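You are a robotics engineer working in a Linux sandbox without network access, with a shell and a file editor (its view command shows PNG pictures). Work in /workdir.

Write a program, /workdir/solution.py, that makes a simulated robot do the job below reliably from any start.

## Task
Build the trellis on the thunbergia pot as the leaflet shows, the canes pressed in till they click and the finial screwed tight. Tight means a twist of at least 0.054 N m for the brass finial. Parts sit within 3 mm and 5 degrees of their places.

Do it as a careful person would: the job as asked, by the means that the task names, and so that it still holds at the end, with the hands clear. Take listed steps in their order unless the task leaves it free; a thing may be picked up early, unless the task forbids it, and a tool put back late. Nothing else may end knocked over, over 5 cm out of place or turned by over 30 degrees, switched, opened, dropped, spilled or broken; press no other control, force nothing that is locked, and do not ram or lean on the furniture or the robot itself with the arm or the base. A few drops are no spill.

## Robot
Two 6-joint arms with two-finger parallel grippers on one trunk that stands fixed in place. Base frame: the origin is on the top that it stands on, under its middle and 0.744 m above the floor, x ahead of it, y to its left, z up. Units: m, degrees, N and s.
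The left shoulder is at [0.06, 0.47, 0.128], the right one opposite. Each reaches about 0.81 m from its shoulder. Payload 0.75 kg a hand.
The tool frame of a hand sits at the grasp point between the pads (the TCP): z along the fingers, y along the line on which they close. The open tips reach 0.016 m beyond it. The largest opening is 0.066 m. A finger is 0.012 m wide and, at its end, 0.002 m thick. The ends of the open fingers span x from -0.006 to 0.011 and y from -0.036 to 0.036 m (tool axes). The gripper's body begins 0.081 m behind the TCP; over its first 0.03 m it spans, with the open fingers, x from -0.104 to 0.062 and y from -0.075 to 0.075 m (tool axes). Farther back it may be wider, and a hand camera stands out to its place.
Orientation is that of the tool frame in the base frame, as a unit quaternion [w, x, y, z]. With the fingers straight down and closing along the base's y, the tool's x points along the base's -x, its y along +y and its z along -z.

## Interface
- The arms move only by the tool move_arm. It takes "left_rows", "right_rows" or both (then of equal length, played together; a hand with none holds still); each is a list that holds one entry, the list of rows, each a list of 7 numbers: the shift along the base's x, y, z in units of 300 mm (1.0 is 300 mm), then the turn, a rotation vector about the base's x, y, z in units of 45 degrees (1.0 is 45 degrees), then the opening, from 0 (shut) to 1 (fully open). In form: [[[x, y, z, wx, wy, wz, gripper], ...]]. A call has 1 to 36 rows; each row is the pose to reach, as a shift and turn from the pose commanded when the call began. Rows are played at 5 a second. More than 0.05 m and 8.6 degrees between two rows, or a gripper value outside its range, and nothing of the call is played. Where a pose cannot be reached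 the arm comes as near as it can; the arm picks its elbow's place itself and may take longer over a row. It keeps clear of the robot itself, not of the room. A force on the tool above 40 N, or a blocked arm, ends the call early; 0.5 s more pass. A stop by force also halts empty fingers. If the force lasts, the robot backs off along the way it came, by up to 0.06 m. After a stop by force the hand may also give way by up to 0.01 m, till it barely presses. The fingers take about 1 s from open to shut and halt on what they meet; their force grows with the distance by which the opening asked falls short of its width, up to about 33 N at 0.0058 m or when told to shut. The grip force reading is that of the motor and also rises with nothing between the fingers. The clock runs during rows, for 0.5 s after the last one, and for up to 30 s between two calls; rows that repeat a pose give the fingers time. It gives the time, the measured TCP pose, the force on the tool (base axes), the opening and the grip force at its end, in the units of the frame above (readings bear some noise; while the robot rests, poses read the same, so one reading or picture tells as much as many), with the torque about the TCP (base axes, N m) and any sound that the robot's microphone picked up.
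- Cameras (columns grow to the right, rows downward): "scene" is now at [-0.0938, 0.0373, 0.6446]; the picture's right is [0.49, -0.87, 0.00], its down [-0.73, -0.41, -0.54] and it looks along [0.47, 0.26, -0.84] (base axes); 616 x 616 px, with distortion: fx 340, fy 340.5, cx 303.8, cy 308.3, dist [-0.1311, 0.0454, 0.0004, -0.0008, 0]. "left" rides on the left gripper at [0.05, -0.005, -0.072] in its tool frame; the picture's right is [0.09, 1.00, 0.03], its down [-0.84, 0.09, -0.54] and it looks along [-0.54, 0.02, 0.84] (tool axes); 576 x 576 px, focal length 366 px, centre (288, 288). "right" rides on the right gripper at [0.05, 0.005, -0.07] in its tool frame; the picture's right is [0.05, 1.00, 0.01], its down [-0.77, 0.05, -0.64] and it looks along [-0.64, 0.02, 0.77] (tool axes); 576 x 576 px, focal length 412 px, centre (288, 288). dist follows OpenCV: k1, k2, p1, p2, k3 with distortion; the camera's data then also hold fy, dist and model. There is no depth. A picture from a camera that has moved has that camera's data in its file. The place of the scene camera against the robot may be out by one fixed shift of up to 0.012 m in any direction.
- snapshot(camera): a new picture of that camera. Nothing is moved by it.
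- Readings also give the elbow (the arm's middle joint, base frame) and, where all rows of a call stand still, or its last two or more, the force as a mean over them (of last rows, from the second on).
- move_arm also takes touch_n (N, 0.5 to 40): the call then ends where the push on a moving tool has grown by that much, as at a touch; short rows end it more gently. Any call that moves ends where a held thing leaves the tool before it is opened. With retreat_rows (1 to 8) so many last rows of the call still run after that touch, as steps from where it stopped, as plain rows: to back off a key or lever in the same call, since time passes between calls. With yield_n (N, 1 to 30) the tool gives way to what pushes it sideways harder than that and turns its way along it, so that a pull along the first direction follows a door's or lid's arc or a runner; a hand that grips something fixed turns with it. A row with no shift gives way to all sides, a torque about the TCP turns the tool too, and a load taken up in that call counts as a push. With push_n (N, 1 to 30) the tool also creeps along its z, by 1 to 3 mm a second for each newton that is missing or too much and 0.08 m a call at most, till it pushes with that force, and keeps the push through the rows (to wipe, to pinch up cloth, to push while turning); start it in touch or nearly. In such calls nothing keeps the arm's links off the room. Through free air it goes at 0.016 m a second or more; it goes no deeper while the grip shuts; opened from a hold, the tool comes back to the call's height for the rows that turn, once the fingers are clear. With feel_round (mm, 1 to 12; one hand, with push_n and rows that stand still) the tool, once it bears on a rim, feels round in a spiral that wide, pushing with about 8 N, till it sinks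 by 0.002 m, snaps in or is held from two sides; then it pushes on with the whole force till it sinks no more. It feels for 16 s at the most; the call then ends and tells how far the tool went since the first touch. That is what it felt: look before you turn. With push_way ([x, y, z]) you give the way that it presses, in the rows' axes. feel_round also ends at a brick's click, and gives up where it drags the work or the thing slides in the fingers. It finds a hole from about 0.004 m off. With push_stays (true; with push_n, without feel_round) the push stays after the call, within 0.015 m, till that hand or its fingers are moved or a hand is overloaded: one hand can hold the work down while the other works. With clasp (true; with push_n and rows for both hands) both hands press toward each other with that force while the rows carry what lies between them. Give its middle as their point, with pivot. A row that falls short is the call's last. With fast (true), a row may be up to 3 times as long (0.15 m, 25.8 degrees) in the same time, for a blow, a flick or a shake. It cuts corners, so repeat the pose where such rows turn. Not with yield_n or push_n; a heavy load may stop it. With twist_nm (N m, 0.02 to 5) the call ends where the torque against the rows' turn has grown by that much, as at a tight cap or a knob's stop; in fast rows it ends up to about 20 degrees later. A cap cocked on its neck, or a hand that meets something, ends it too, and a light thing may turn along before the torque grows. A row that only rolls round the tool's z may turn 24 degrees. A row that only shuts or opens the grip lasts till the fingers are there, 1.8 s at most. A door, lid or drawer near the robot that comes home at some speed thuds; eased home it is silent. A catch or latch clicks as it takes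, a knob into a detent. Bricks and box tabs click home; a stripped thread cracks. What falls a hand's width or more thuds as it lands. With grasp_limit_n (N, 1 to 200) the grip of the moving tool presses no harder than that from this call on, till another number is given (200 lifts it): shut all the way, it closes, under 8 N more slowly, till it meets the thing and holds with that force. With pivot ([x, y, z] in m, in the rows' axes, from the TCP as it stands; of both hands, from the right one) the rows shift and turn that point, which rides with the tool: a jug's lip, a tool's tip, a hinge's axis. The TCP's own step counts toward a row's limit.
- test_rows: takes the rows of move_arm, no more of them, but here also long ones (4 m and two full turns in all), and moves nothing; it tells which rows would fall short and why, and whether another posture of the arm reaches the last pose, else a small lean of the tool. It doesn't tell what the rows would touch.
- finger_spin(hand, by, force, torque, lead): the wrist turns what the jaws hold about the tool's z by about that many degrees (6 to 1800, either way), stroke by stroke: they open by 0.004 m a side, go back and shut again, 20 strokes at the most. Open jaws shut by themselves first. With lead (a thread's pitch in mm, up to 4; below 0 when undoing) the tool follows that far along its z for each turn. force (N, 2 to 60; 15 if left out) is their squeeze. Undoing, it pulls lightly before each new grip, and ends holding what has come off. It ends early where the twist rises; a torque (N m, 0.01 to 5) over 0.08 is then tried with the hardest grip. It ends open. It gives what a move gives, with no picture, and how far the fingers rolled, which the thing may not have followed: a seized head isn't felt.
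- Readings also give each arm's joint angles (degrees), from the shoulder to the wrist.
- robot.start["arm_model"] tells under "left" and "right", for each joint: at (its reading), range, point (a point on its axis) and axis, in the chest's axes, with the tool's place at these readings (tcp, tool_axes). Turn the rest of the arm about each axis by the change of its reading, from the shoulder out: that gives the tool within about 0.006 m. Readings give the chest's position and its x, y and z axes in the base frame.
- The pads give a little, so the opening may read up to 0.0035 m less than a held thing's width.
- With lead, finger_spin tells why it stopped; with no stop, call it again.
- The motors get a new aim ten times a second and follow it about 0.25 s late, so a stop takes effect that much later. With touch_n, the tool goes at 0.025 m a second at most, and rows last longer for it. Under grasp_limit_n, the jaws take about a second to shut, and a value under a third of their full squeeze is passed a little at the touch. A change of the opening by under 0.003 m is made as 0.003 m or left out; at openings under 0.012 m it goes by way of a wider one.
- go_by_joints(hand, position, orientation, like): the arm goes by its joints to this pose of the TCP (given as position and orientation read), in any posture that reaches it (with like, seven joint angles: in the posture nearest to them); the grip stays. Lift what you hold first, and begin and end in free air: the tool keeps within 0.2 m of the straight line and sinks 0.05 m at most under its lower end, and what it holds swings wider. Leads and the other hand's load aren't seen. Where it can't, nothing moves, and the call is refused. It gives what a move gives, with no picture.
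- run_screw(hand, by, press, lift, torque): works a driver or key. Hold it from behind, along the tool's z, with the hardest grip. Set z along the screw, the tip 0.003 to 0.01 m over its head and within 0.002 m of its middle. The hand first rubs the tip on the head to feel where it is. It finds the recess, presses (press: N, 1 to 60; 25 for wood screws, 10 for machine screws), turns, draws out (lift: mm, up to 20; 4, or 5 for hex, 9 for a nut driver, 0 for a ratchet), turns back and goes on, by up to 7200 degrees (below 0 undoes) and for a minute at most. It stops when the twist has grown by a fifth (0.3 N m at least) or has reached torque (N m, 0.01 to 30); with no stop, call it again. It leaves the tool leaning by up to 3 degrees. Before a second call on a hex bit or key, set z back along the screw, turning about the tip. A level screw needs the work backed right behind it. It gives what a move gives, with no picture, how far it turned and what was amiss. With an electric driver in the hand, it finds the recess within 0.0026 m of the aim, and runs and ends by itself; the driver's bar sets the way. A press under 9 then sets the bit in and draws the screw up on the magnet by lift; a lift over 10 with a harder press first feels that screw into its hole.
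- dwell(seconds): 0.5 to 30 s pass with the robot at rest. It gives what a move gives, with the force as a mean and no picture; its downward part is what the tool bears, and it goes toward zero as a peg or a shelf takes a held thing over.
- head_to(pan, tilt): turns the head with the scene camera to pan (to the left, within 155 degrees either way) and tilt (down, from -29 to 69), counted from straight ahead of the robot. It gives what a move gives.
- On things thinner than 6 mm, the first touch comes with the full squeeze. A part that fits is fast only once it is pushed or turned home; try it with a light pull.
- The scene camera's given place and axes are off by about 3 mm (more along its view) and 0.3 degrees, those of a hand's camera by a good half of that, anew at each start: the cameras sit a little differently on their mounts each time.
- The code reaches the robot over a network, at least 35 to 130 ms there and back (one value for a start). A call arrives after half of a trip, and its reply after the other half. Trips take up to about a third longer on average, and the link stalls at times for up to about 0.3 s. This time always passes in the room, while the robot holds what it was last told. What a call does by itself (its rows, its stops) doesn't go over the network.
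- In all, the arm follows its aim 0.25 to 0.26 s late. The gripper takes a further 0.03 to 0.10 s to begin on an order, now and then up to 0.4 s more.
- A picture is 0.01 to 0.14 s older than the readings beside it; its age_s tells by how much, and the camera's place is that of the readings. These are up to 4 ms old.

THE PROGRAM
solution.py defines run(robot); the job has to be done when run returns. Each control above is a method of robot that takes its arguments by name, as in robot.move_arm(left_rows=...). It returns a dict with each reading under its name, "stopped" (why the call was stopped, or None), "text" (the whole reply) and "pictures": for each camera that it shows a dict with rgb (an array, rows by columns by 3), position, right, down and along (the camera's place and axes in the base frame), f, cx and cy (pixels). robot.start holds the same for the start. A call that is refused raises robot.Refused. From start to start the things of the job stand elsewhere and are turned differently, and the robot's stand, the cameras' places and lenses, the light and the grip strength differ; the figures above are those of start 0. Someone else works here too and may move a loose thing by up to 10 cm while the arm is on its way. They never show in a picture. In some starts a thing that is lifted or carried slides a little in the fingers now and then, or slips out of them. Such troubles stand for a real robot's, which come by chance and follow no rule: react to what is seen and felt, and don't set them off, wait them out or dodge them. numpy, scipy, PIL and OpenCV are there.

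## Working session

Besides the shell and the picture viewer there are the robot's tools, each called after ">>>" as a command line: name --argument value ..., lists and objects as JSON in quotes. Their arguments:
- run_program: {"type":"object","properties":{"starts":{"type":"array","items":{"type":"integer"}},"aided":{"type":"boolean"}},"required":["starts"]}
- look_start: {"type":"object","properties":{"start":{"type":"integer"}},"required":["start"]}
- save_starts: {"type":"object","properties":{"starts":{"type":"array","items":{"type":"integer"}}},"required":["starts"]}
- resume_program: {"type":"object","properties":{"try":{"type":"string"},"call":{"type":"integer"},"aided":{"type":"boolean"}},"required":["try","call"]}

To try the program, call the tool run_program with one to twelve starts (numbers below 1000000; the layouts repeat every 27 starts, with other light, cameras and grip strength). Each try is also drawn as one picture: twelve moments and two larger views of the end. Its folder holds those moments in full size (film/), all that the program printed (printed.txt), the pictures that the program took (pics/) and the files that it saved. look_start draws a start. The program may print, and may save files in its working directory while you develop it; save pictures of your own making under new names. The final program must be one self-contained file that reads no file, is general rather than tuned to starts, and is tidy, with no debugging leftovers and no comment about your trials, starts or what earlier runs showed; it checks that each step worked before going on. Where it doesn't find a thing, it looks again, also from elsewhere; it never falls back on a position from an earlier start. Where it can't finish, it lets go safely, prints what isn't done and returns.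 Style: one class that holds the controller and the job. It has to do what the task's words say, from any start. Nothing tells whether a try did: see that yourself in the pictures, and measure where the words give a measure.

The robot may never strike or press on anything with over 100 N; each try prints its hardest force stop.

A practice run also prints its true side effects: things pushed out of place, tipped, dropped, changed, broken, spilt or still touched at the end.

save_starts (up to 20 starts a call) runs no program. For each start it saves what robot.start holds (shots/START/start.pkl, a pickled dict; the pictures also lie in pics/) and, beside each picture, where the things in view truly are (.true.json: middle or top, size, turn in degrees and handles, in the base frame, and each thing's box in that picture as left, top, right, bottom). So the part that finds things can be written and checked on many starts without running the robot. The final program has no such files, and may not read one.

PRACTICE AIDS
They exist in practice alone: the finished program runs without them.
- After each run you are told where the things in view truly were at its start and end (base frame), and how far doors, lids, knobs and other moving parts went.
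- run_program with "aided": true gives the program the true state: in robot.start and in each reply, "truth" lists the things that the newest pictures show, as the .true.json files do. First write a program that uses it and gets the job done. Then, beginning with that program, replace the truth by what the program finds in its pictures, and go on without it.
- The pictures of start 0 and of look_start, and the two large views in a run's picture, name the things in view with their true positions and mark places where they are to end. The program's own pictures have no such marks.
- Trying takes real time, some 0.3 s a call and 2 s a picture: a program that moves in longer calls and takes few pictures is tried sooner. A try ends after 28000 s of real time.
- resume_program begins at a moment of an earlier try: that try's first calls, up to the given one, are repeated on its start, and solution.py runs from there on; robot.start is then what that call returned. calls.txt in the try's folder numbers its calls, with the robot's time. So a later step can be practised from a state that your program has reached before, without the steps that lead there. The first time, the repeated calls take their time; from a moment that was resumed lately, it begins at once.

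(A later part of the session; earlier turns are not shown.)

```bash
cd /workdir/dev; cat src/6_control* src/7_survey*
```

```text
    # Moving

    def call(self, control, **arguments):
        before = {hand: self.joints(hand) for hand in HANDS}
        self.read = getattr(self.robot, control)(**arguments)
        self.clicked |= any(sound in self.read["text"] for sound in ("snap", "click"))
        for hand in HANDS:
            gone, held = np.linalg.norm(self.joints(hand) - before[hand]), self.held(hand)
            self.fade(hand + " wander", WANDER, np.exp(-gone / 0.7))
            if held and self.read[hand + "_opening"] < 0.002:
                self.lose(held)
                raise RuntimeError(f"the {held} slipped out of the {hand} hand")
            if held and gone > 0.001:
                self.loosen(held, spread([0.2, 0.02, 0.3], [0.05, 0.4, 0.05]))
        return self.read

    def play(self, hand, tools, start=None, **options):
        """Plays read poses as rows that count from the present reading."""
        start, tools = self.read_tool(hand) if start is None else start, np.array(tools)
        turns = Rotation.from_matrix(tools[:, :3, :3] @ start[:3, :3].T).as_rotvec(degrees=True)
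        rows = np.c_[(tools[:, :3, 3] - start[:3, 3]) / 0.3, turns / 45,
                     np.full(len(tools), self.opening[hand] / FULL_OPENING)]
        reply = self.call("move_arm", **{hand + "_rows": [rows.tolist()]}, **options)
        require(not reply["stopped"], f"the {hand} arm was stopped: {reply['stopped']}")
        require("out of reach" not in reply["text"], f"the {hand} arm fell short of its aim")

    def follow(self, hand, waypoints, step=0.03):
        """Goes through rows of joint angles.

        The shoulder sags below its command, and friction keeps each joint short of it,
        so one that turns back first takes up that slack.
        """
        first, slack, former = self.joints(hand), self.slack[hand], self.way[hand]
        here, way, path = first, former, [first + slack * former]
        for waypoint in waypoints:
            before, way = way, np.where(abs(waypoint - here) > 0.0005, np.sign(waypoint - here), way)
            for goal in (here, waypoint)[int((way == before).all()):]:
                path += list(between(hand, path[-1], goal + slack * way, 0.03 if goal is here else step))
            here = waypoint
        near = abs(here - first).max() < 0.3
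        path = np.array(path + path[-1:] * (2 if near else 4))
        self.way[hand], tools = np.zeros(6), forward(hand, path - joint_errors(path, SAG))[0]
        for start in range(0, len(tools) - 1, 24):
            self.play(hand, tools[start + 1:start + 25], tools[start])
        if near:
            overshoot = (self.joints(hand) - here).clip(-0.01, 0.01) * (way - former)
            self.slack[hand] = (slack - overshoot / 12).clip(SLACK / 3, 3 * SLACK)
        self.way[hand] = way

    def line(self, hand, goal, step=0.015):
        """Moves the tool straight to a true pose nearby."""
        start = self.tool(hand)
        change = to_vector(inverse(start) @ goal)
        shares = np.linspace(0, 1, 2 + int(np.linalg.norm(change[:3]) / step))[1:]
        joints = self.joints_for(hand, np.array([start @ from_vector(share * change) for share in shares]))
        require(margins(joints[0]) > -4, f"the {hand} arm reaches no farther")
        self.follow(hand, joints[margins(joints) > -4])

    def rise(self, hand, height):
        self.settle(hand, shift(height * UP) @ self.tool(hand), within=0.004)

    def back_off(self, hand):
        self.settle(hand, self.tool(hand) @ shift(0, 0, -0.045), within=0.005)

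    def settle(self, hand, goal, point=(0, 0, 0), within=0.0006):
        """Moves on until a point of the tool lies where the goal pose has it, or the tool comes to bear."""
        for move in range(11):
            self.line(hand, goal)
            off = apply(self.tool(hand), point) - apply(goal, point)
            miss = np.linalg.norm(off * [1, 1, 0.4])
            if self.bearing(hand) > TOUCH and off[2] > -0.001:
                self.ease_off(hand)
                break
            if miss < within + 0.0001 * move:
                break
        require(miss < within + 0.003, f"the {hand} hand doesn't get to its aim")

    def set_opening(self, hand, opening):
        self.opening[hand] = opening
        self.play(hand, [self.read_tool(hand)] * 2)

    def push(self, hand, *forces):
        """Pushes down with one force after the other, till something clicks."""
        for force in forces:
            self.play(hand, [self.read_tool(hand)] * 12, push_n=force, push_way=[0, 0, -1])
            if self.clicked:
                break
        self.ease_off(hand)

    def ease_off(self, hand):
        """Takes the command back till the soft arm hardly bears on anything."""
        self.way[hand] = np.zeros(6)
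        for _ in range(8):
            if self.bearing(hand) > TOUCH / 2:
                self.play(hand, [shift(self.bearing(hand) / STIFFNESS * UP) @ self.read_tool(hand)] * 2)

    def bearing(self, hand):
        return self.read[hand + "_ft_force"][2]

    # Planning

    def posts(self, without=None):
        """Everything that stands in the way, as upright posts. A lost thing may well be near where it was."""
        rows = [[0, 0, 10, -1, self.table], MAST, ARM_BASES]
        for name, thing in self.things.items():
            if self.base(name) not in HANDS and name != without:
                bulk = thing.part.bulk[-1:] if thing.part is CANE and lean(self.pose(name)) < 10 else thing.part.bulk
                points, radii = apply(self.sized(self.pose(name)), bulk[:, :3]), self.scale * bulk[:, 3]
                tops, depth = points[:, 2] + radii, 0.024 if name in STACK and self.base(name) else 1
                rows.append(np.c_[points[:, :2], radii + 0.015 * (not self.base(name)), tops - depth, tops])
        return np.vstack(rows)

    def room(self, hand, joints, posts, opening, load=()):
        """The least gap between the arm, with the balls of its load, and the posts, for rows of joint angles.

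        Gaps count for less at the bulky parts, whose places are less sure than the fingers'.
        Walls aren't seen, so the hand also keeps within a fence around the places where the kit has stood.
        """
        tools, limbs = forward(hand, joints + joint_errors(joints, self.value(hand + " joints")))
        bulk = np.vstack([hand_balls(opening), *load])
        points = bulk[:, :3] @ np.swapaxes(tools[:, :3, :3], 1, 2) + tools[:, None, :3, 3]
        fence = ((self.extent + FENCE_MARGIN - points @ FENCE_SIDES.T).min(axis=2) - bulk[:, 3]).min(axis=1)
        radii = np.r_[bulk[:, 3], LIMB_RADII]
        free = (gaps(np.hstack([points, limbs]), posts) - radii) * (0.018 / radii).clip(max=1)
        return np.minimum(fence, free.min(axis=1))

    def load(self, hand):
        name = self.held(hand)
        if not name:
            return ()
        bulk = self.things[name].part.bulk
        return np.c_[apply(inverse(self.tool(hand)) @ self.sized(self.pose(name)), bulk[:, :3]), bulk[:, 3]]

    def rate(self, hand, tools, posts, opening, behind=0.045, above=0.045):
        """A cost for each tool pose; infinite unless the arm can be there, and so far behind and above it."""
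        joints = np.array([self.joints_for(hand, shift(up * UP) @ tools @ shift(-back * UP))
                           for back, up in sorted({(0, 0), (0, above), (behind, 0)})])
        margin = margins(joints).min(axis=0)
        able = (margin > 0) & (abs(joints - joints[0]).max(axis=(0, 2)) < 0.8)
        room = np.zeros(len(tools))
        for rows in joints[::-1]:
            room[able] = self.room(hand, rows[able], posts, opening)
            able &= room > 0.001
        costs = np.full(len(tools), np.inf)
        costs[able] = (3 * np.exp(-room[able] / 0.005) + 2 * np.exp(-margin[able] / 8)
                       + 3 * np.exp(-(np.degrees(joints[0, able, 4]) - 14) / 12))
        for failed, aim in self.failed_aims:
            costs += 2 * (failed == hand) * np.exp(-(((tools - aim) / [0.7, 0.7, 0.7, 0.1])**2).sum(axis=(1, 2)))
        return np.where(costs < 8, costs, np.inf)

    def best(self, hand, tools, costs):
        """The index of the tool pose that costs least, the way to it included."""
        require(np.isfinite(costs).any(), f"the {hand} arm finds no pose for its next move")
        return (costs + 0.2 * abs(self.joints_for(hand, tools) - self.joints(hand)).max(axis=1)).argmin()

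    def route(self, hand, goal):
        """Waypoints of a short way to these joint angles that keeps the arm and its load clear of everything."""
        start, posts, load = self.joints(hand), self.posts(), self.load(hand)
        opening = max(self.opening[hand], self.read[hand + "_opening"])
        ends = self.room(hand, np.array([start, goal]), posts, opening, load)

        def raised(joints, height):
            """The same wrist, higher and where need be nearer to the shoulder."""
            tool = shift(height * UP) @ forward(hand, joints)[0][0]
            wrist = tool[:3, 3] - HAND_LENGTH * tool[:3, 2] - SHOULDER[hand]
            tool[:2, 3] -= wrist[:2] * max(0, 1 - np.sqrt(max(0.01, 0.585**2 - wrist[2]**2)) / np.hypot(*wrist[:2]))
            return backward(hand, tool)[0]

        def tried(vias):
            """A way's cost, by its length and the gaps that it keeps; its least gap; its waypoints."""
            waypoints = np.vstack([np.clip(vias, JOINT_LOW + 0.14, JOINT_HIGH - 0.14), goal])
            path = np.vstack([start, *(between(hand, a, b, 0.015) for a, b in zip([start, *waypoints], waypoints))])
            gone = np.cumsum(np.linalg.norm(np.diff(forward(hand, path)[0][:, :3, 3], axis=0), axis=1))
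            length = gone[-1] + 0.1 * np.linalg.norm(np.diff(path, axis=0), axis=1).sum()
            wanted = np.minimum(0.025, np.minimum(ends[0] + 0.2 * gone, ends[1] + 0.2 * (gone[-1] - gone)) - 0.002)
            room = self.room(hand, path[1:], posts, opening, load)
            shortfall = (wanted - room).clip(0) / (room.clip(0) + 0.004)
            return SimpleNamespace(cost=length + shortfall.max() + shortfall.mean(), gap=room.min(), points=waypoints)

        heights = (0.03, 0.08, 0.16, 0.25)
        high = [np.r_[joints[0], np.radians([-25, 75]), joints[3:]] for joints in (start, goal)]
        options = ([np.linspace(start, goal, 4)[1:3]] + [[raised(start, up), *high, raised(goal, up)] for up in heights]
                   + [[raised(start, up), raised(goal, down)] for up in heights for down in heights])
        way = min(map(tried, options), key=lambda way: way.cost)
        for count in range(300):
            if count < 30 or way.gap < min(0.012, *ends) - 0.003:
                vias = CHANCE.normal(way.points[:-1], 0.2 * CHANCE.random()**2)
                way = min(way, tried(vias), key=lambda way: way.cost)
        require(way.gap > min(0.004, *ends) - 0.004, f"the {hand} arm finds no free way")
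        return way.points

    def travel(self, hand, goal):
        """Takes the tool to a true pose, with the other arm out of the way."""
        if self.working not in (None, hand):
            self.park(self.working)
        self.working, self.aim = hand, (hand, goal)
        joints = self.joints_for(hand, goal)[0]
        require(margins(joints) > -4, f"the {hand} arm doesn't reach its aim")
        self.follow(hand, self.route(hand, joints))

    def park(self, hand):
        folded = np.radians([[swing, -40, 105, 0, 112, 0] for swing in (0, -15, 15, -30, 30)])
        room = self.room(hand, folded, self.posts(), FULL_OPENING, self.load(hand))
        goal = folded[room.clip(max=0.06).argmax()]
        if abs(goal - self.joints(hand)).max() > 0.1:
            self.follow(hand, self.route(hand, goal))
        self.working = None if self.working == hand else self.working

    def viewpoints(self, hand, point, distance, slant=0):
        """Tool poses from which the hand's camera sees a point, and costs that favour this distance and slant."""
        angles, tilts, extras = np.mgrid[0:360:15, 0:61:15, 0:0.19:0.06].reshape(3, -1)
        tools = np.array([shift(point) @ turn("z", angle) @ from_above(tilt) @ shift(-CAMERA_IN_TOOL - far * SIGHT_LINE)
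                          for angle, tilt, far in zip(angles, tilts, distance + extras)])
        costs = self.rate(hand, tools, self.posts() + [0, 0, 0.025, 0, 0.025], FULL_OPENING, 0, 0)
        rays = np.linspace(point, tools[:, :3, 3] + tools[:, :3, :3] @ CAMERA_IN_TOOL, 11, axis=1)[:, 3:]
        return tools, costs + abs(tilts - slant) / 30 + 12 * extras + 2 * (gaps(rays, self.posts()).min(axis=1) < 0.01)

    def switch_cost(self, hand):
        return 0.3 * (hand != self.working) + 0.5 * (hand not in self.calibrated)

    def holds(self, name, way):
        """The tool's poses in a thing's frame for a grip, spin by spin."""
        return [turn("z", spin) for spin in self.things[name].part.spins] @ shift(self.scale * way.hold) @ way.tool

    def width(self, name, way):
        return self.scale * (FINIAL_LENGTH if way.endwise else self.things[name].part.width)

    def grip_costs(self, name, poses, grips, spare, askew, above=0.045):
        """For each hand, grip, pose and spin, the cost of holding a thing there, the jaws opening by spare."""
        costs = np.full((len(HANDS), len(grips), len(poses), len(self.things[name].part.spins)), np.inf)
        posts = self.posts(name)
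        for index, way in enumerate(grips):
            tools = np.array(poses)[:, None] @ self.holds(name, way)
            slope = abs(tools[..., 2, 1]) - abs(tools[..., 2, 1]).min(axis=1, keepdims=True)
            level, opening = slope < askew, self.width(name, way) + spare
            for hand, own in zip(HANDS, costs[:, index]):
                own[level] = self.rate(hand, tools[level], posts, opening, above=above) + 6 * slope[level]
        return costs

    def taking_costs(self, name, grips):
        """For each hand, grip and spin, the cost of taking a thing. One that lies is drawn back, not lifted."""
        pose = self.pose(name)
        costs = self.grip_costs(name, [pose], grips, TAKE_SPARE, 0.4, 0.045 * (lean(pose) < 30))[:, :, 0]
        return costs + [[[self.switch_cost(hand) + way.cost] for way in grips] for hand in HANDS]

    def sees_under(self, hand, tool, depth):
        """Whether the camera sees so far under a thing that is held with this tool pose in its frame."""
        _, down, along = apply(inverse(tool @ self.mount[hand]), -depth * UP)
        return abs(down) < self.field[hand] * along

    def seating_costs(self, name, poses):
        """For each hand, grip and pose, the cost of seating a thing there."""
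        grips = self.things[name].part.grips
        sighted = [[[self.sees_under(hand, self.holds(name, way)[0], 0.036)] for way in grips] for hand in HANDS]
        return np.where(sighted, self.grip_costs(name, poses, grips, RELEASE_SPARE, 0.1).min(axis=3), np.inf)

    def stopovers(self, name):
        """Free poses of a thing on the table, and the costs of going on from there to the next seat."""
        part, seat = self.things[name].part, self.next_seat
        spots = np.mgrid[-0.1:0.7:0.05, -0.5:0.6:0.05, :1].reshape(3, -1).T + self.table * UP
        size = np.linalg.norm(apply(part.rest, part.bulk[:, :3])[:, :2], axis=1).max()
        free = gaps(spots, self.posts(name)[1:]) - size
        spots = CHANCE.permutation(spots[(spots @ FENCE_SIDES.T < self.extent).all(axis=1) & (free > 0.05)])[:40]
        poses = np.array([pose for spot in spots for pose in self.rests(part, shift(spot), range(0, 360, 45))])
        costs = self.grip_costs(name, poses, part.grips, TAKE_SPARE, 0.1).min(axis=3) + [[way.cost] for way in part.grips]
        if self.base(seat.support):
            costs += self.seating_costs(name, [self.pose_of(seat)])
        wobbly = (part is CANE) * poses[:, 2, 2]
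        return poses, costs.min(axis=(0, 1)).clip(max=30) + 30 * wobbly

    # Finding things

    def find(self, camera, view, name, support, poses, deviations):
        """Notes a thing at the one of these poses where its outline fits best, if it fits at any."""
        fits = []
        for pose in poses:
            self.put(name, support, pose, deviations)
            fits.append(self.match(camera, view, name, 1 if support in LOOSE else 8))
        found, pose = max(zip(fits, poses), key=lambda pair: pair[0].merit)
        self.put(name, support, pose, deviations)
        if found.merit < 0.65 or name in TWINS and found.merit < self.match(camera, view, name, 1, TWINS[name]).merit:
            self.things[name].support = None
            return False
        # A place on the table was guessed from this same picture, so the guess itself tells nothing.
        self.loosen(name, (support == "table") * spread([50, 50, 0], 0))
        self.learn(camera, view, name, found)
        self.extent = np.maximum(self.extent, FENCE_SIDES @ self.middle(name))
        return True

    def sightings(self, camera, view, part, floor="table"):
        """The likeliest places of a part on the table, the block or the pot's soil, as (merit, pose)."""
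        height, size = FLOORS[floor]
        level = self.sized(shift((self.table + self.scale * height) * UP))
        return [(merit, pose) for merit, pose
                in scan(view, self.camera(camera, view), part, level, self.screens(camera, view, floor))
                if (abs(inverse(self.frame(floor)) @ pose)[:2, 3] < size).all()]

    def vacant(self, pose):
        return all(np.linalg.norm((self.pose(name) - pose)[:3, 3]) > 0.02 for name in filter(self.base, CANES))

    def search(self, camera, view):
        """Looks in one picture for everything that is lost."""
        for name in self.lost():
            if name == "leaflet":
                for merit, pose in self.sightings(camera, view, LEAFLET)[:1]:
                    if merit > 0.78:
                        self.put(name, "table", pose, np.zeros(6))
            else:
                any(self.find(camera, view, name, *guess) for guess in self.guesses(camera, view, self.things[name].part))

    def guesses(self, camera, view, part):
        """Where a lost part may be, the likeliest first, as (support, poses, deviations)."""
        for seat in SEATS:
            # From afar, leaves can pass for a cane in its seat.
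            due = seat is self.next_seat and camera in HANDS or part is not CANE
            if due and seat.part is part and self.base(seat.support):
                yield seat.support, [self.pose_of(seat)], ASKEW
        if part is CANE and self.base("block"):
            for hole in filter(self.vacant, map(shift, apply(self.sized(self.pose("block")), BLOCK_HOLES))):
                yield "block", [hole], IN_BLOCK
        for _, pose in self.sightings(camera, view, part):
            angles = (0, -20, 20, 160, 180, 200) if lean(part.rest) > 30 else (0, -5, 5)
            if part is POT:
                angles = heading(self.pose("pot")[:3, 0]) - heading(pose[:3, 0]) + np.arange(-40, 45, 10)
            yield "table", self.rests(part, pose, angles), ON_TABLE
        for floor in filter(self.base, FLOORS) if lean(part.rest) > 30 else ():
            if floor != "pot" or camera in HANDS:
                for _, pose in self.sightings(camera, view, part, floor):
                    yield "table", self.rests(part, pose, range(0, 360, 30)), TUMBLED

    def rests(self, part, place, angles):
        """The poses in which a part may rest at a place: turned by these angles or, if it can lie, upright."""
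        rest = self.sized(np.eye(4)) @ part.rest @ inverse(self.sized(np.eye(4)))
        return [place @ turn("z", angle) @ rest for angle in angles] + [place] * int(lean(rest) > 30)

    def face(self, point, distance, slant=0):
        """Turns the camera of the free hand that gets there best on a point; gives that hand."""
        options = {hand: self.viewpoints(hand, point, distance, slant) for hand in HANDS if not self.held(hand)}
        hand = min(options, key=lambda hand: options[hand][1].min() + self.switch_cost(hand))
        tool = options[hand][0][self.best(hand, *options[hand])]
        self.calibrate(hand)
        self.opening[hand] = FULL_OPENING
        self.travel(hand, tool)
        return hand

    def outlooks(self):
        """More and more views of the table: from the turned head, then from the hands."""
        pan, tilt = self.robot.start["head pan, tilt"]
        for aside, down in ((-35, 66), (35, 66), (0, tilt)):
            self.call("head_to", pan=pan + aside, tilt=down)
            self.search("scene", self.look("scene"))
        points = [self.pose_of(self.next_seat)[:3, 3]] if self.base(self.next_seat.support) else []
        points += [self.pose(name)[:3, 3] + 0.15 * way for name in filter(self.base, ("pot", "block")) for way in around(4)]
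        for point in points:
            if self.lost() and self.base("pot"):
                with suppress(RuntimeError):
                    hand = self.face(point, 0.27)
                    self.search(hand, self.look(hand))

    def lost(self):
        return [name for name, thing in self.things.items() if not thing.support]

    def survey(self):
        """Takes both arms out of the way, checks where the loose things are and finds the lost ones."""
        for hand in sorted(HANDS, key=lambda hand: hand != self.working):
            self.park(hand)
        view = self.look("scene")
        for name, thing in self.things.items():
            if self.base(name) == "table" and name != "leaflet" and not (name in CANES and name in self.done.values()):
                self.loosen(name, NUDGE * (thing.support in LOOSE))
                if name == self.doubted and name in (*CANES, "pot") or not self.measure("scene", view, name):
                    # The pot's round rim hides a turn, which the parts on it show.
                    if thing.support in STACK:
                        self.lose("pot")
                    self.lose(name)
        self.doubted = None
        self.search("scene", view)
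        if self.lost():
            self.outlooks()

    def calibrate(self, hand):
        """Looks at the pot with the wrist rolled three ways, which tells the errors of this arm and its camera."""
        if hand in self.calibrated:
            return
        require(self.base("pot"), "the pot isn't found")
        self.doubt_arm(hand)
        self.opening[hand], rolls, views = FULL_OPENING, [np.inf], []
        for distance in (0.27, 0.23, 0.21):
            tools, costs = self.viewpoints(hand, apply(self.pose("pot"), SOCKET_TOP * self.scale * UP), distance)
            fresh = abs(self.joints_for(hand, tools)[:, 5:] - rolls).min(axis=1).clip(max=1.1)
            self.travel(hand, tools[self.best(hand, tools, costs - 4 * fresh)])
            rolls.append(self.joints(hand)[5])
            views.append(self.look(hand))
        # Had the pot been moved meanwhile, that would pass for an error of the arm.
        self.park(hand)
        self.observe("scene", "pot")
        for view in views:
            require(self.measure(hand, view, "pot"), f"the pot doesn't show to the {hand} hand")
            self.renew(hand + " wander", WANDER)
        self.calibrated.add(hand)

    def inspect(self, name):
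        """Tells from close by how a thing that can roll rests and, where it may be propped up, how it slopes."""
        part, middle = self.things[name].part, self.middle(name)
        floor = middle[2] - part.rest[2, 3] if lean(self.pose(name)) > 30 else self.pose(name)[2, 3]
        flat = part is FINIAL and floor < self.table + 0.01
        poses = self.rests(part, shift(middle[:2], self.table if flat else floor), range(0, 360, 30))
        hand = self.face(middle, 0.2)
        require(self.find(hand, self.look(hand), name, "table", poses, ON_TABLE if flat else TUMBLED),
                f"the {name} doesn't show where it was")
        if not flat:
            self.observe(self.face(self.middle(name), 0.15, 45), name)
```

```bash
cd /workdir/dev; cat src/8_job*
```

```text
    # Handling

    def cheapest(self, name, costs):
        """The hand and the further indices of the least of these costs of getting at a thing."""
        require(np.isfinite(costs).any(), f"no hand gets at the {name}")
        side, *indices = np.unravel_index(costs.argmin(), costs.shape)
        return HANDS[side], *indices

    def reach_for(self, hand, name, tool, width):
        """Puts the open fingers around a thing, at this pose in the thing's frame."""
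        def goal(behind):
            return self.pose(name) @ tool @ shift(0, 0, -behind)

        self.calibrate(hand)
        self.opening[hand] = width + TAKE_SPARE
        self.travel(hand, goal(0.05))
        self.loosen(name, NUDGE)
        self.observe(hand, name)
        self.settle(hand, goal(0.04), within=0.002)
        self.line(hand, goal(0.002))
        self.measure(hand, self.look(hand), name)
        self.settle(hand, goal(0), within=0.001)

    def shut_on(self, hand, name, width):
        self.set_opening(hand, 0.0)
        require(0.8 < self.read[hand + "_opening"] / width < 1.2, f"the fingers missed the {name}")

    def choose_grip(self, name, seat):
        """The hand, grip and spin that best take a thing to its seat or, failing that, to a stopover."""
        grips = self.things[name].part.grips
        costs = self.taking_costs(name, grips) + self.seating_costs(name, [self.pose_of(seat)])
        if np.isinf(costs).all():
            grips = grips + self.things[name].part.rescues
            grips = [grips[index] for index in self.taking_costs(name, grips).min(axis=(0, 2)).argsort()[:8]]
            poses, later = self.stopovers(name)
            onward = self.grip_costs(name, poses, grips, RELEASE_SPARE, 0.1).min(axis=3) + later
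            costs = self.taking_costs(name, grips) + onward.min(axis=2, keepdims=True)
        hand, index, spin = self.cheapest(name, costs)
        return hand, grips[index], spin

    def take(self, name, seat):
        """Picks a thing up; around one that lies, the fingers go as deep as there is room."""
        if name not in STACK and self.things[name].support == "table":
            self.inspect(name)
        hand, way, spin = self.choose_grip(name, seat)
        tool, width, lies = self.holds(name, way)[spin], self.width(name, way), lean(self.pose(name)) > 30
        if lies:
            deeper = tool @ [shift(depth * UP) for depth in np.linspace(0, 0.005, 11)]
            room = self.room(hand, self.joints_for(hand, self.pose(name) @ deeper), self.posts(name), width + TAKE_SPARE)
            tool = deeper[(room[1:] > 0.001).sum()]
        self.reach_for(hand, name, tool, width)
        self.shut_on(hand, name, width)
        hold = turn("z", self.things[name].part.spins[spin]) @ shift(self.scale * way.hold)
        held = inverse(self.tool(hand)) @ self.pose(name) @ hold
        # The pads have centred the part and squared its axis to them.
        axis = held[:3, 2] * ([0, 1, 0] if way.endwise else [1, 0, 1])
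        held[:3, :3], held[1, 3] = Rotation.align_vectors(axis, held[:3, 2])[0].as_matrix() @ held[:3, :3], 0
        self.put(name, hand, self.tool(hand) @ held @ inverse(hold), spread([1, 0.2, 1], [0.6, 2, 1]))
        if lies:
            self.back_off(hand)
        else:
            self.rise(hand, 0.045)

    def carrying_costs(self, hand, poses):
        """Poses of the held thing, spun about its axis; the tool's poses for them; their costs."""
        name = self.held(hand)
        spun = (np.reshape(poses, (-1, 1, 4, 4)) @ [turn("z", spin) for spin in self.things[name].part.spins])
        tools = spun @ inverse(self.pose(name)) @ self.tool(hand)
        level, costs = abs(tools[..., 2, 1]) < 0.15, np.full(spun.shape[:2], np.inf)
        costs[level] = self.rate(hand, tools[level], self.posts(), self.read[hand + "_opening"] + RELEASE_SPARE)
        return spun, tools, costs

    def fetch(self, name, seat):
        """Gets a thing into a hand that can bring it to its seat, if need be by way of a free place on the table."""
        for _ in range(3):
            if self.base(name) == "table":
                self.take(name, seat)
            hand = self.base(name)
            require(hand, f"the {name} isn't found")
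            if (self.measure(hand, self.look(hand), name)
                    and self.sees_under(hand, inverse(self.pose(name)) @ self.tool(hand), 0.03)
                    and np.isfinite(self.carrying_costs(hand, self.pose_of(seat))[2]).any()):
                return hand
            self.lay_down(hand)
        raise RuntimeError(f"no hand gets the {name} to its seat")

    def lay_down(self, hand):
        """Puts the held thing on the table, where it can best be taken to the next seat from."""
        poses, later = self.stopovers(self.held(hand))
        spun, tools, costs = self.carrying_costs(hand, poses)
        costs += later[:, None]
        pose = spun.reshape(-1, 4, 4)[self.best(hand, tools.reshape(-1, 4, 4), costs.ravel())]
        self.travel(hand, self.holding(hand, pose, 0.04))
        self.settle(hand, self.holding(hand, pose, 0.008), within=0.003)
        self.push(hand, 4)
        self.release(hand, "table", pose, ON_TABLE)

    def holding(self, hand, pose, height):
        """The tool's pose that has the held thing at a height over a pose."""
        return shift(height * UP) @ pose @ inverse(self.pose(self.held(hand))) @ self.tool(hand)

    def release(self, hand, support, pose, deviations):
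        self.put(self.held(hand), support, pose, deviations)
        self.set_opening(hand, self.read[hand + "_opening"] + RELEASE_SPARE)
        self.back_off(hand)
        self.renew(hand + " wander", WANDER)

    def pose_of(self, seat):
        return self.pose(seat.support) @ shift(self.scale * seat.place)

    def offset(self, name, seat):
        """How far a thing is beside and above its seat, and by how much it leans."""
        local = inverse(self.pose_of(seat)) @ self.pose(name)
        return np.hypot(*local[:2, 3]), local[2, 3], lean(local)

    def sits(self, name, seat, above, beside=0.003):
        return (self.base(name) and self.base(seat.support)
                and all(np.abs(self.offset(name, seat)) < (beside, above, 1500 * beside)))

    def place(self, name, seat):
        """Lowers a thing into or onto its seat, and lets go of it once it has gone far enough."""
        hand = self.fetch(name, seat)
        _, tools, costs = self.carrying_costs(hand, self.pose_of(seat))
        choice = self.best(hand, tools[0], costs[0])
        spin, clear = turn("z", seat.part.spins[choice]), self.scale * seat.depth + 0.0035

        def goal(height):
            return self.holding(hand, self.pose_of(seat) @ spin, height)

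        self.travel(hand, goal(clear + seat.hover))
        self.loosen("pot", NUDGE / 3)
        for height, within in ((clear + seat.hover / 2, 0.0015), (clear, 0.0006)):
            self.observe(hand, *seat.guides)
            require(lean(inverse(tools[0, choice]) @ goal(0)) < 12, f"the {name} has turned in the fingers")
            self.settle(hand, goal(height), (inverse(self.tool(hand)) @ self.pose(name))[:3, 3], within)
        self.line(hand, goal(seat.short), step=0.004)
        self.push(hand, seat.force)
        require(self.clicked or self.gone_in(hand, seat), f"the {name} didn't go in")
        above = np.clip(self.offset(name, seat)[1], 0, seat.short)
        self.release(hand, seat.support, shift(above * UP) @ self.pose_of(seat), PERCHED)
        if not self.clicked:
            self.observe(hand, *seat.guides, name)

    def gone_in(self, hand, seat):
        """Whether the held thing has sunk into its seat; in doubt, whether that comes along with a light pull."""
        name, view = self.held(hand), self.look(hand)
        self.loosen(hand + " wander", FLEX / 2)
        for other in (*seat.guides, name):
            self.measure(hand, view, other)
        beside, above, _ = self.offset(name, seat)
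        if beside < 0.007 and above < (seat.short + seat.depth) / 2 + 0.001:
            return True
        if seat is not FINIAL_SEAT:
            return False
        self.settle(hand, shift(0.007 * UP) @ self.tool(hand), within=0.001)
        self.loosen("crown", 2 * PERCHED)
        self.observe(hand, "hoop", "crown")
        lifted = self.offset("crown", CROWN_SEAT)[1] > 0.003
        if lifted:
            self.push(hand, 8)
            self.put("crown", "hoop", self.pose_of(CROWN_SEAT), PERCHED)
        return lifted

    def press(self, name):
        """Presses on the top of a cane with the shut fingertips, harder and harder."""
        tilts = np.repeat([0, 10, 20, 30, 40], 24)
        tips = np.array([turn("z", 15 * index) @ from_above(tilt)
                         @ shift(-PAD_MIDDLE - 0.0035 * (tilt > 0), 0, -FINGER_REACH) for index, tilt in enumerate(tilts)])

        def over(height):
            return shift(apply(self.pose(name), self.scale * CANE_LENGTH * UP) + height * UP)

        costs = {hand: self.rate(hand, over(0.006) @ tips, self.posts(), 0.0, 0.025, 0.025) + tilts / 15
                 for hand in HANDS}
        hand = min(HANDS, key=lambda hand: costs[hand].min() + 5 * self.switch_cost(hand))
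        tip = tips[self.best(hand, over(0.006) @ tips, costs[hand] / 2)]
        self.calibrate(hand)
        self.opening[hand] = 0.03
        self.travel(hand, over(0.02) @ tip)
        self.observe(hand, name)
        self.set_opening(hand, 0.0)
        self.settle(hand, over(0.003) @ tip)
        self.line(hand, over(-0.002) @ tip)
        self.push(hand, 16, 24, 30)
        self.settle(hand, over(0.025) @ tip, within=0.004)

    # The job

    @property
    def next_seat(self):
        return next((seat for seat in SEATS if seat.title not in self.done), FINIAL_SEAT)

    def next_cane(self):
        """The cane for the next seat, chosen so that the later seats can be served too."""
        loose = [name for name in filter(self.base, CANES) if name not in self.done.values()]
        require(loose, "no loose cane is found")
        begun = [name for name in loose if self.things[name].support not in LOOSE]
        if begun:
            return begun[0]
        seats = [self.pose("pot") @ shift(self.scale * (seat.place + (seat.support == "hoop") * HOOP_SEAT.place))
                 for seat in CANE_SEATS if seat.title not in self.done]
        seating = self.seating_costs(loose[0], seats[:len(loose)])
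        costs = np.transpose([(self.taking_costs(name, CANE.grips).min(axis=2, keepdims=True) + seating).min(axis=(0, 1))
                              for name in loose]).clip(max=20)
        # A cane that is hemmed in now may be free later, so the next seat's cost counts most.
        costs[0] *= 2
        return loose[linear_sum_assignment(costs)[1][0]]

    def set_cane(self, seat):
        name = self.next_cane()
        if self.base(name) in HANDS or not self.sits(name, seat, 0.008):
            self.clicked = False
            self.place(name, seat)
        if not self.clicked:
            self.press(name)
        require(self.clicked, f"the {name} didn't click")
        self.put(name, seat.support, self.pose_of(seat), np.zeros(6))
        return name

    def set_ring(self, seat):
        name, self.clicked = "hoop" if seat is HOOP_SEAT else "crown", False
        if self.things[name].support == seat.support:
            self.examine(name, seat)
        if self.base(name) in HANDS or not self.sits(name, seat, 0.003):
            self.place(name, seat)
        require(self.sits(name, seat, 0.003), f"the {name} doesn't sit right")
        return name

    def set_finial(self, seat):
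        if self.base("finial") in HANDS or not self.sits("finial", seat, seat.depth + 0.003, 0.006):
            self.clicked = False
            self.place("finial", seat)
        self.screw(seat)
        self.examine("finial", seat)
        require(self.sits("crown", CROWN_SEAT, 0.003), "the crown has come off its seat")
        require(self.sits("finial", seat, 0.0015), "the finial isn't down on the crown")
        return "finial"

    def examine(self, name, seat):
        """Measures from the side how a thing sits."""
        hand = self.face(self.middle(name), 0.18, 60)
        self.loosen(name, PERCHED)
        self.observe(hand, *filter(self.base, seat.guides), name)

    def screw(self, seat):
        """Turns the finial about its own axis, stroke by stroke, till two strokes in a row find it tight."""
        costs = self.taking_costs("finial", SCREWING_GRIPS)
        worst = np.maximum.accumulate(np.stack([np.roll(costs, step, axis=2) for step in range(21)], axis=3), axis=3)
        hand, index, spin, steps = self.cheapest("finial", worst + 40 / (np.arange(21) + 0.1))
        arc, width = self.holds("finial", SCREWING_GRIPS[index])[spin - np.arange(steps + 1)], self.scale * FINIAL.width
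        self.reach_for(hand, "finial", arc[0], width)
        idle = twists = self.stroke(hand, arc[:8], np.inf)
        screwed, tight = 0.0, 0
        while tight < 2:
            require(screwed < THREAD + 3 * PITCH, "the finial doesn't get tight")
            self.follow(hand, self.joints_for(hand, self.pose("finial") @ shift(0.004 * UP) @ arc[len(twists)::-1]))
            self.loosen("pot", NUDGE / 3)
            self.loosen("finial", PERCHED / 3)
            self.observe(hand, "finial", "crown")
            self.settle(hand, self.pose_of(seat) @ shift(max(0, THREAD - screwed) / 2 * UP) @ arc[0], within=0.001)
            self.shut_on(hand, "finial", width)
            most = np.median(idle) + TWIST
            twists = self.stroke(hand, arc, most)
            tight = 0 if twists[-1] <= most else tight + 1 if len(twists) < 3 else 1
            idle, screwed = idle + twists, screwed + len(twists) * PITCH / len(FINIAL.spins)
            self.set_opening(hand, width + TAKE_SPARE)
        self.back_off(hand)

    def stroke(self, hand, arc, most):
        """Goes along an arc in steps, till it strays or the twist at the wrist passes most; gives the twists."""
        def twist(readings):
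            return readings[hand + "_torque"] @ -self.read_tool(hand)[:3, 2]

        self.renew(hand + " wander", WANDER)
        step, centre = inverse(arc[0]) @ arc[1], inverse(arc[0])[:3, 3]
        start, twists = apply(self.tool(hand), centre), []
        for _ in arc[1:]:
            self.line(hand, self.tool(hand) @ step)
            twists.append(twist(self.read))
            if twists[-1] > most - TIGHT / 2:
                twists[-1] = np.mean([twist(self.call("dwell", seconds=0.5)) for _ in range(6)])
            if twists[-1] > most or np.linalg.norm(apply(self.tool(hand), centre) - start) > 0.0035:
                break
        return twists

    def recover(self):
        """Frees the working hand, surveys the table, and takes up again what has come undone."""
        hand = self.working
        if hand:
            self.failed_aims.append(self.aim)
            if self.held(hand) and self.clicked:
                self.release(hand, self.next_seat.support, self.pose_of(self.next_seat), PERCHED)
            with suppress(RuntimeError):
                if self.held(hand):
                    self.rise(hand, 0.03)
                else:
                    wider = min(FULL_OPENING, self.read[hand + "_opening"] + RELEASE_SPARE)
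                    self.set_opening(hand, max(self.opening[hand], wider))
                    self.back_off(hand)
            self.renew(hand + " wander", WANDER)
        self.survey()
        for name, seat in (("hoop", HOOP_SEAT), ("crown", CROWN_SEAT)):
            if not self.sits(name, seat, 0.003):
                self.done.pop(seat.title, None)

    def fill(self, seat):
        require(self.base(seat.support), f"the {seat.support} isn't found")
        step = self.set_cane if seat.part is CANE else self.set_finial if seat.part is FINIAL else self.set_ring
        self.done[seat.title], self.clicked = step(seat), False

    def build(self):
        self.search("scene", make_view(self.robot.start["pictures"]["scene"]))
        setbacks, sure = [], False
        while len(self.done) < len(SEATS) and setbacks.count(self.next_seat.title) < ATTEMPTS:
            try:
                if not sure:
                    self.recover()
                self.fill(self.next_seat)
                sure = True
            except (RuntimeError, self.robot.Refused) as setback:
                print(f"Setback with {self.next_seat.title}: {setback}")
                setbacks.append(self.next_seat.title)
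                sure = False
        for hand in 3 * HANDS:
            with suppress(RuntimeError, self.robot.Refused):
                if self.held(hand):
                    self.lay_down(hand)
                self.park(hand)
        undone = [seat.title for seat in SEATS if seat.title not in self.done]
        print("Not done: " + "; ".join(undone) if undone else "The trellis is built.")


def run(robot):
    TrellisBuilder(robot).build()
```

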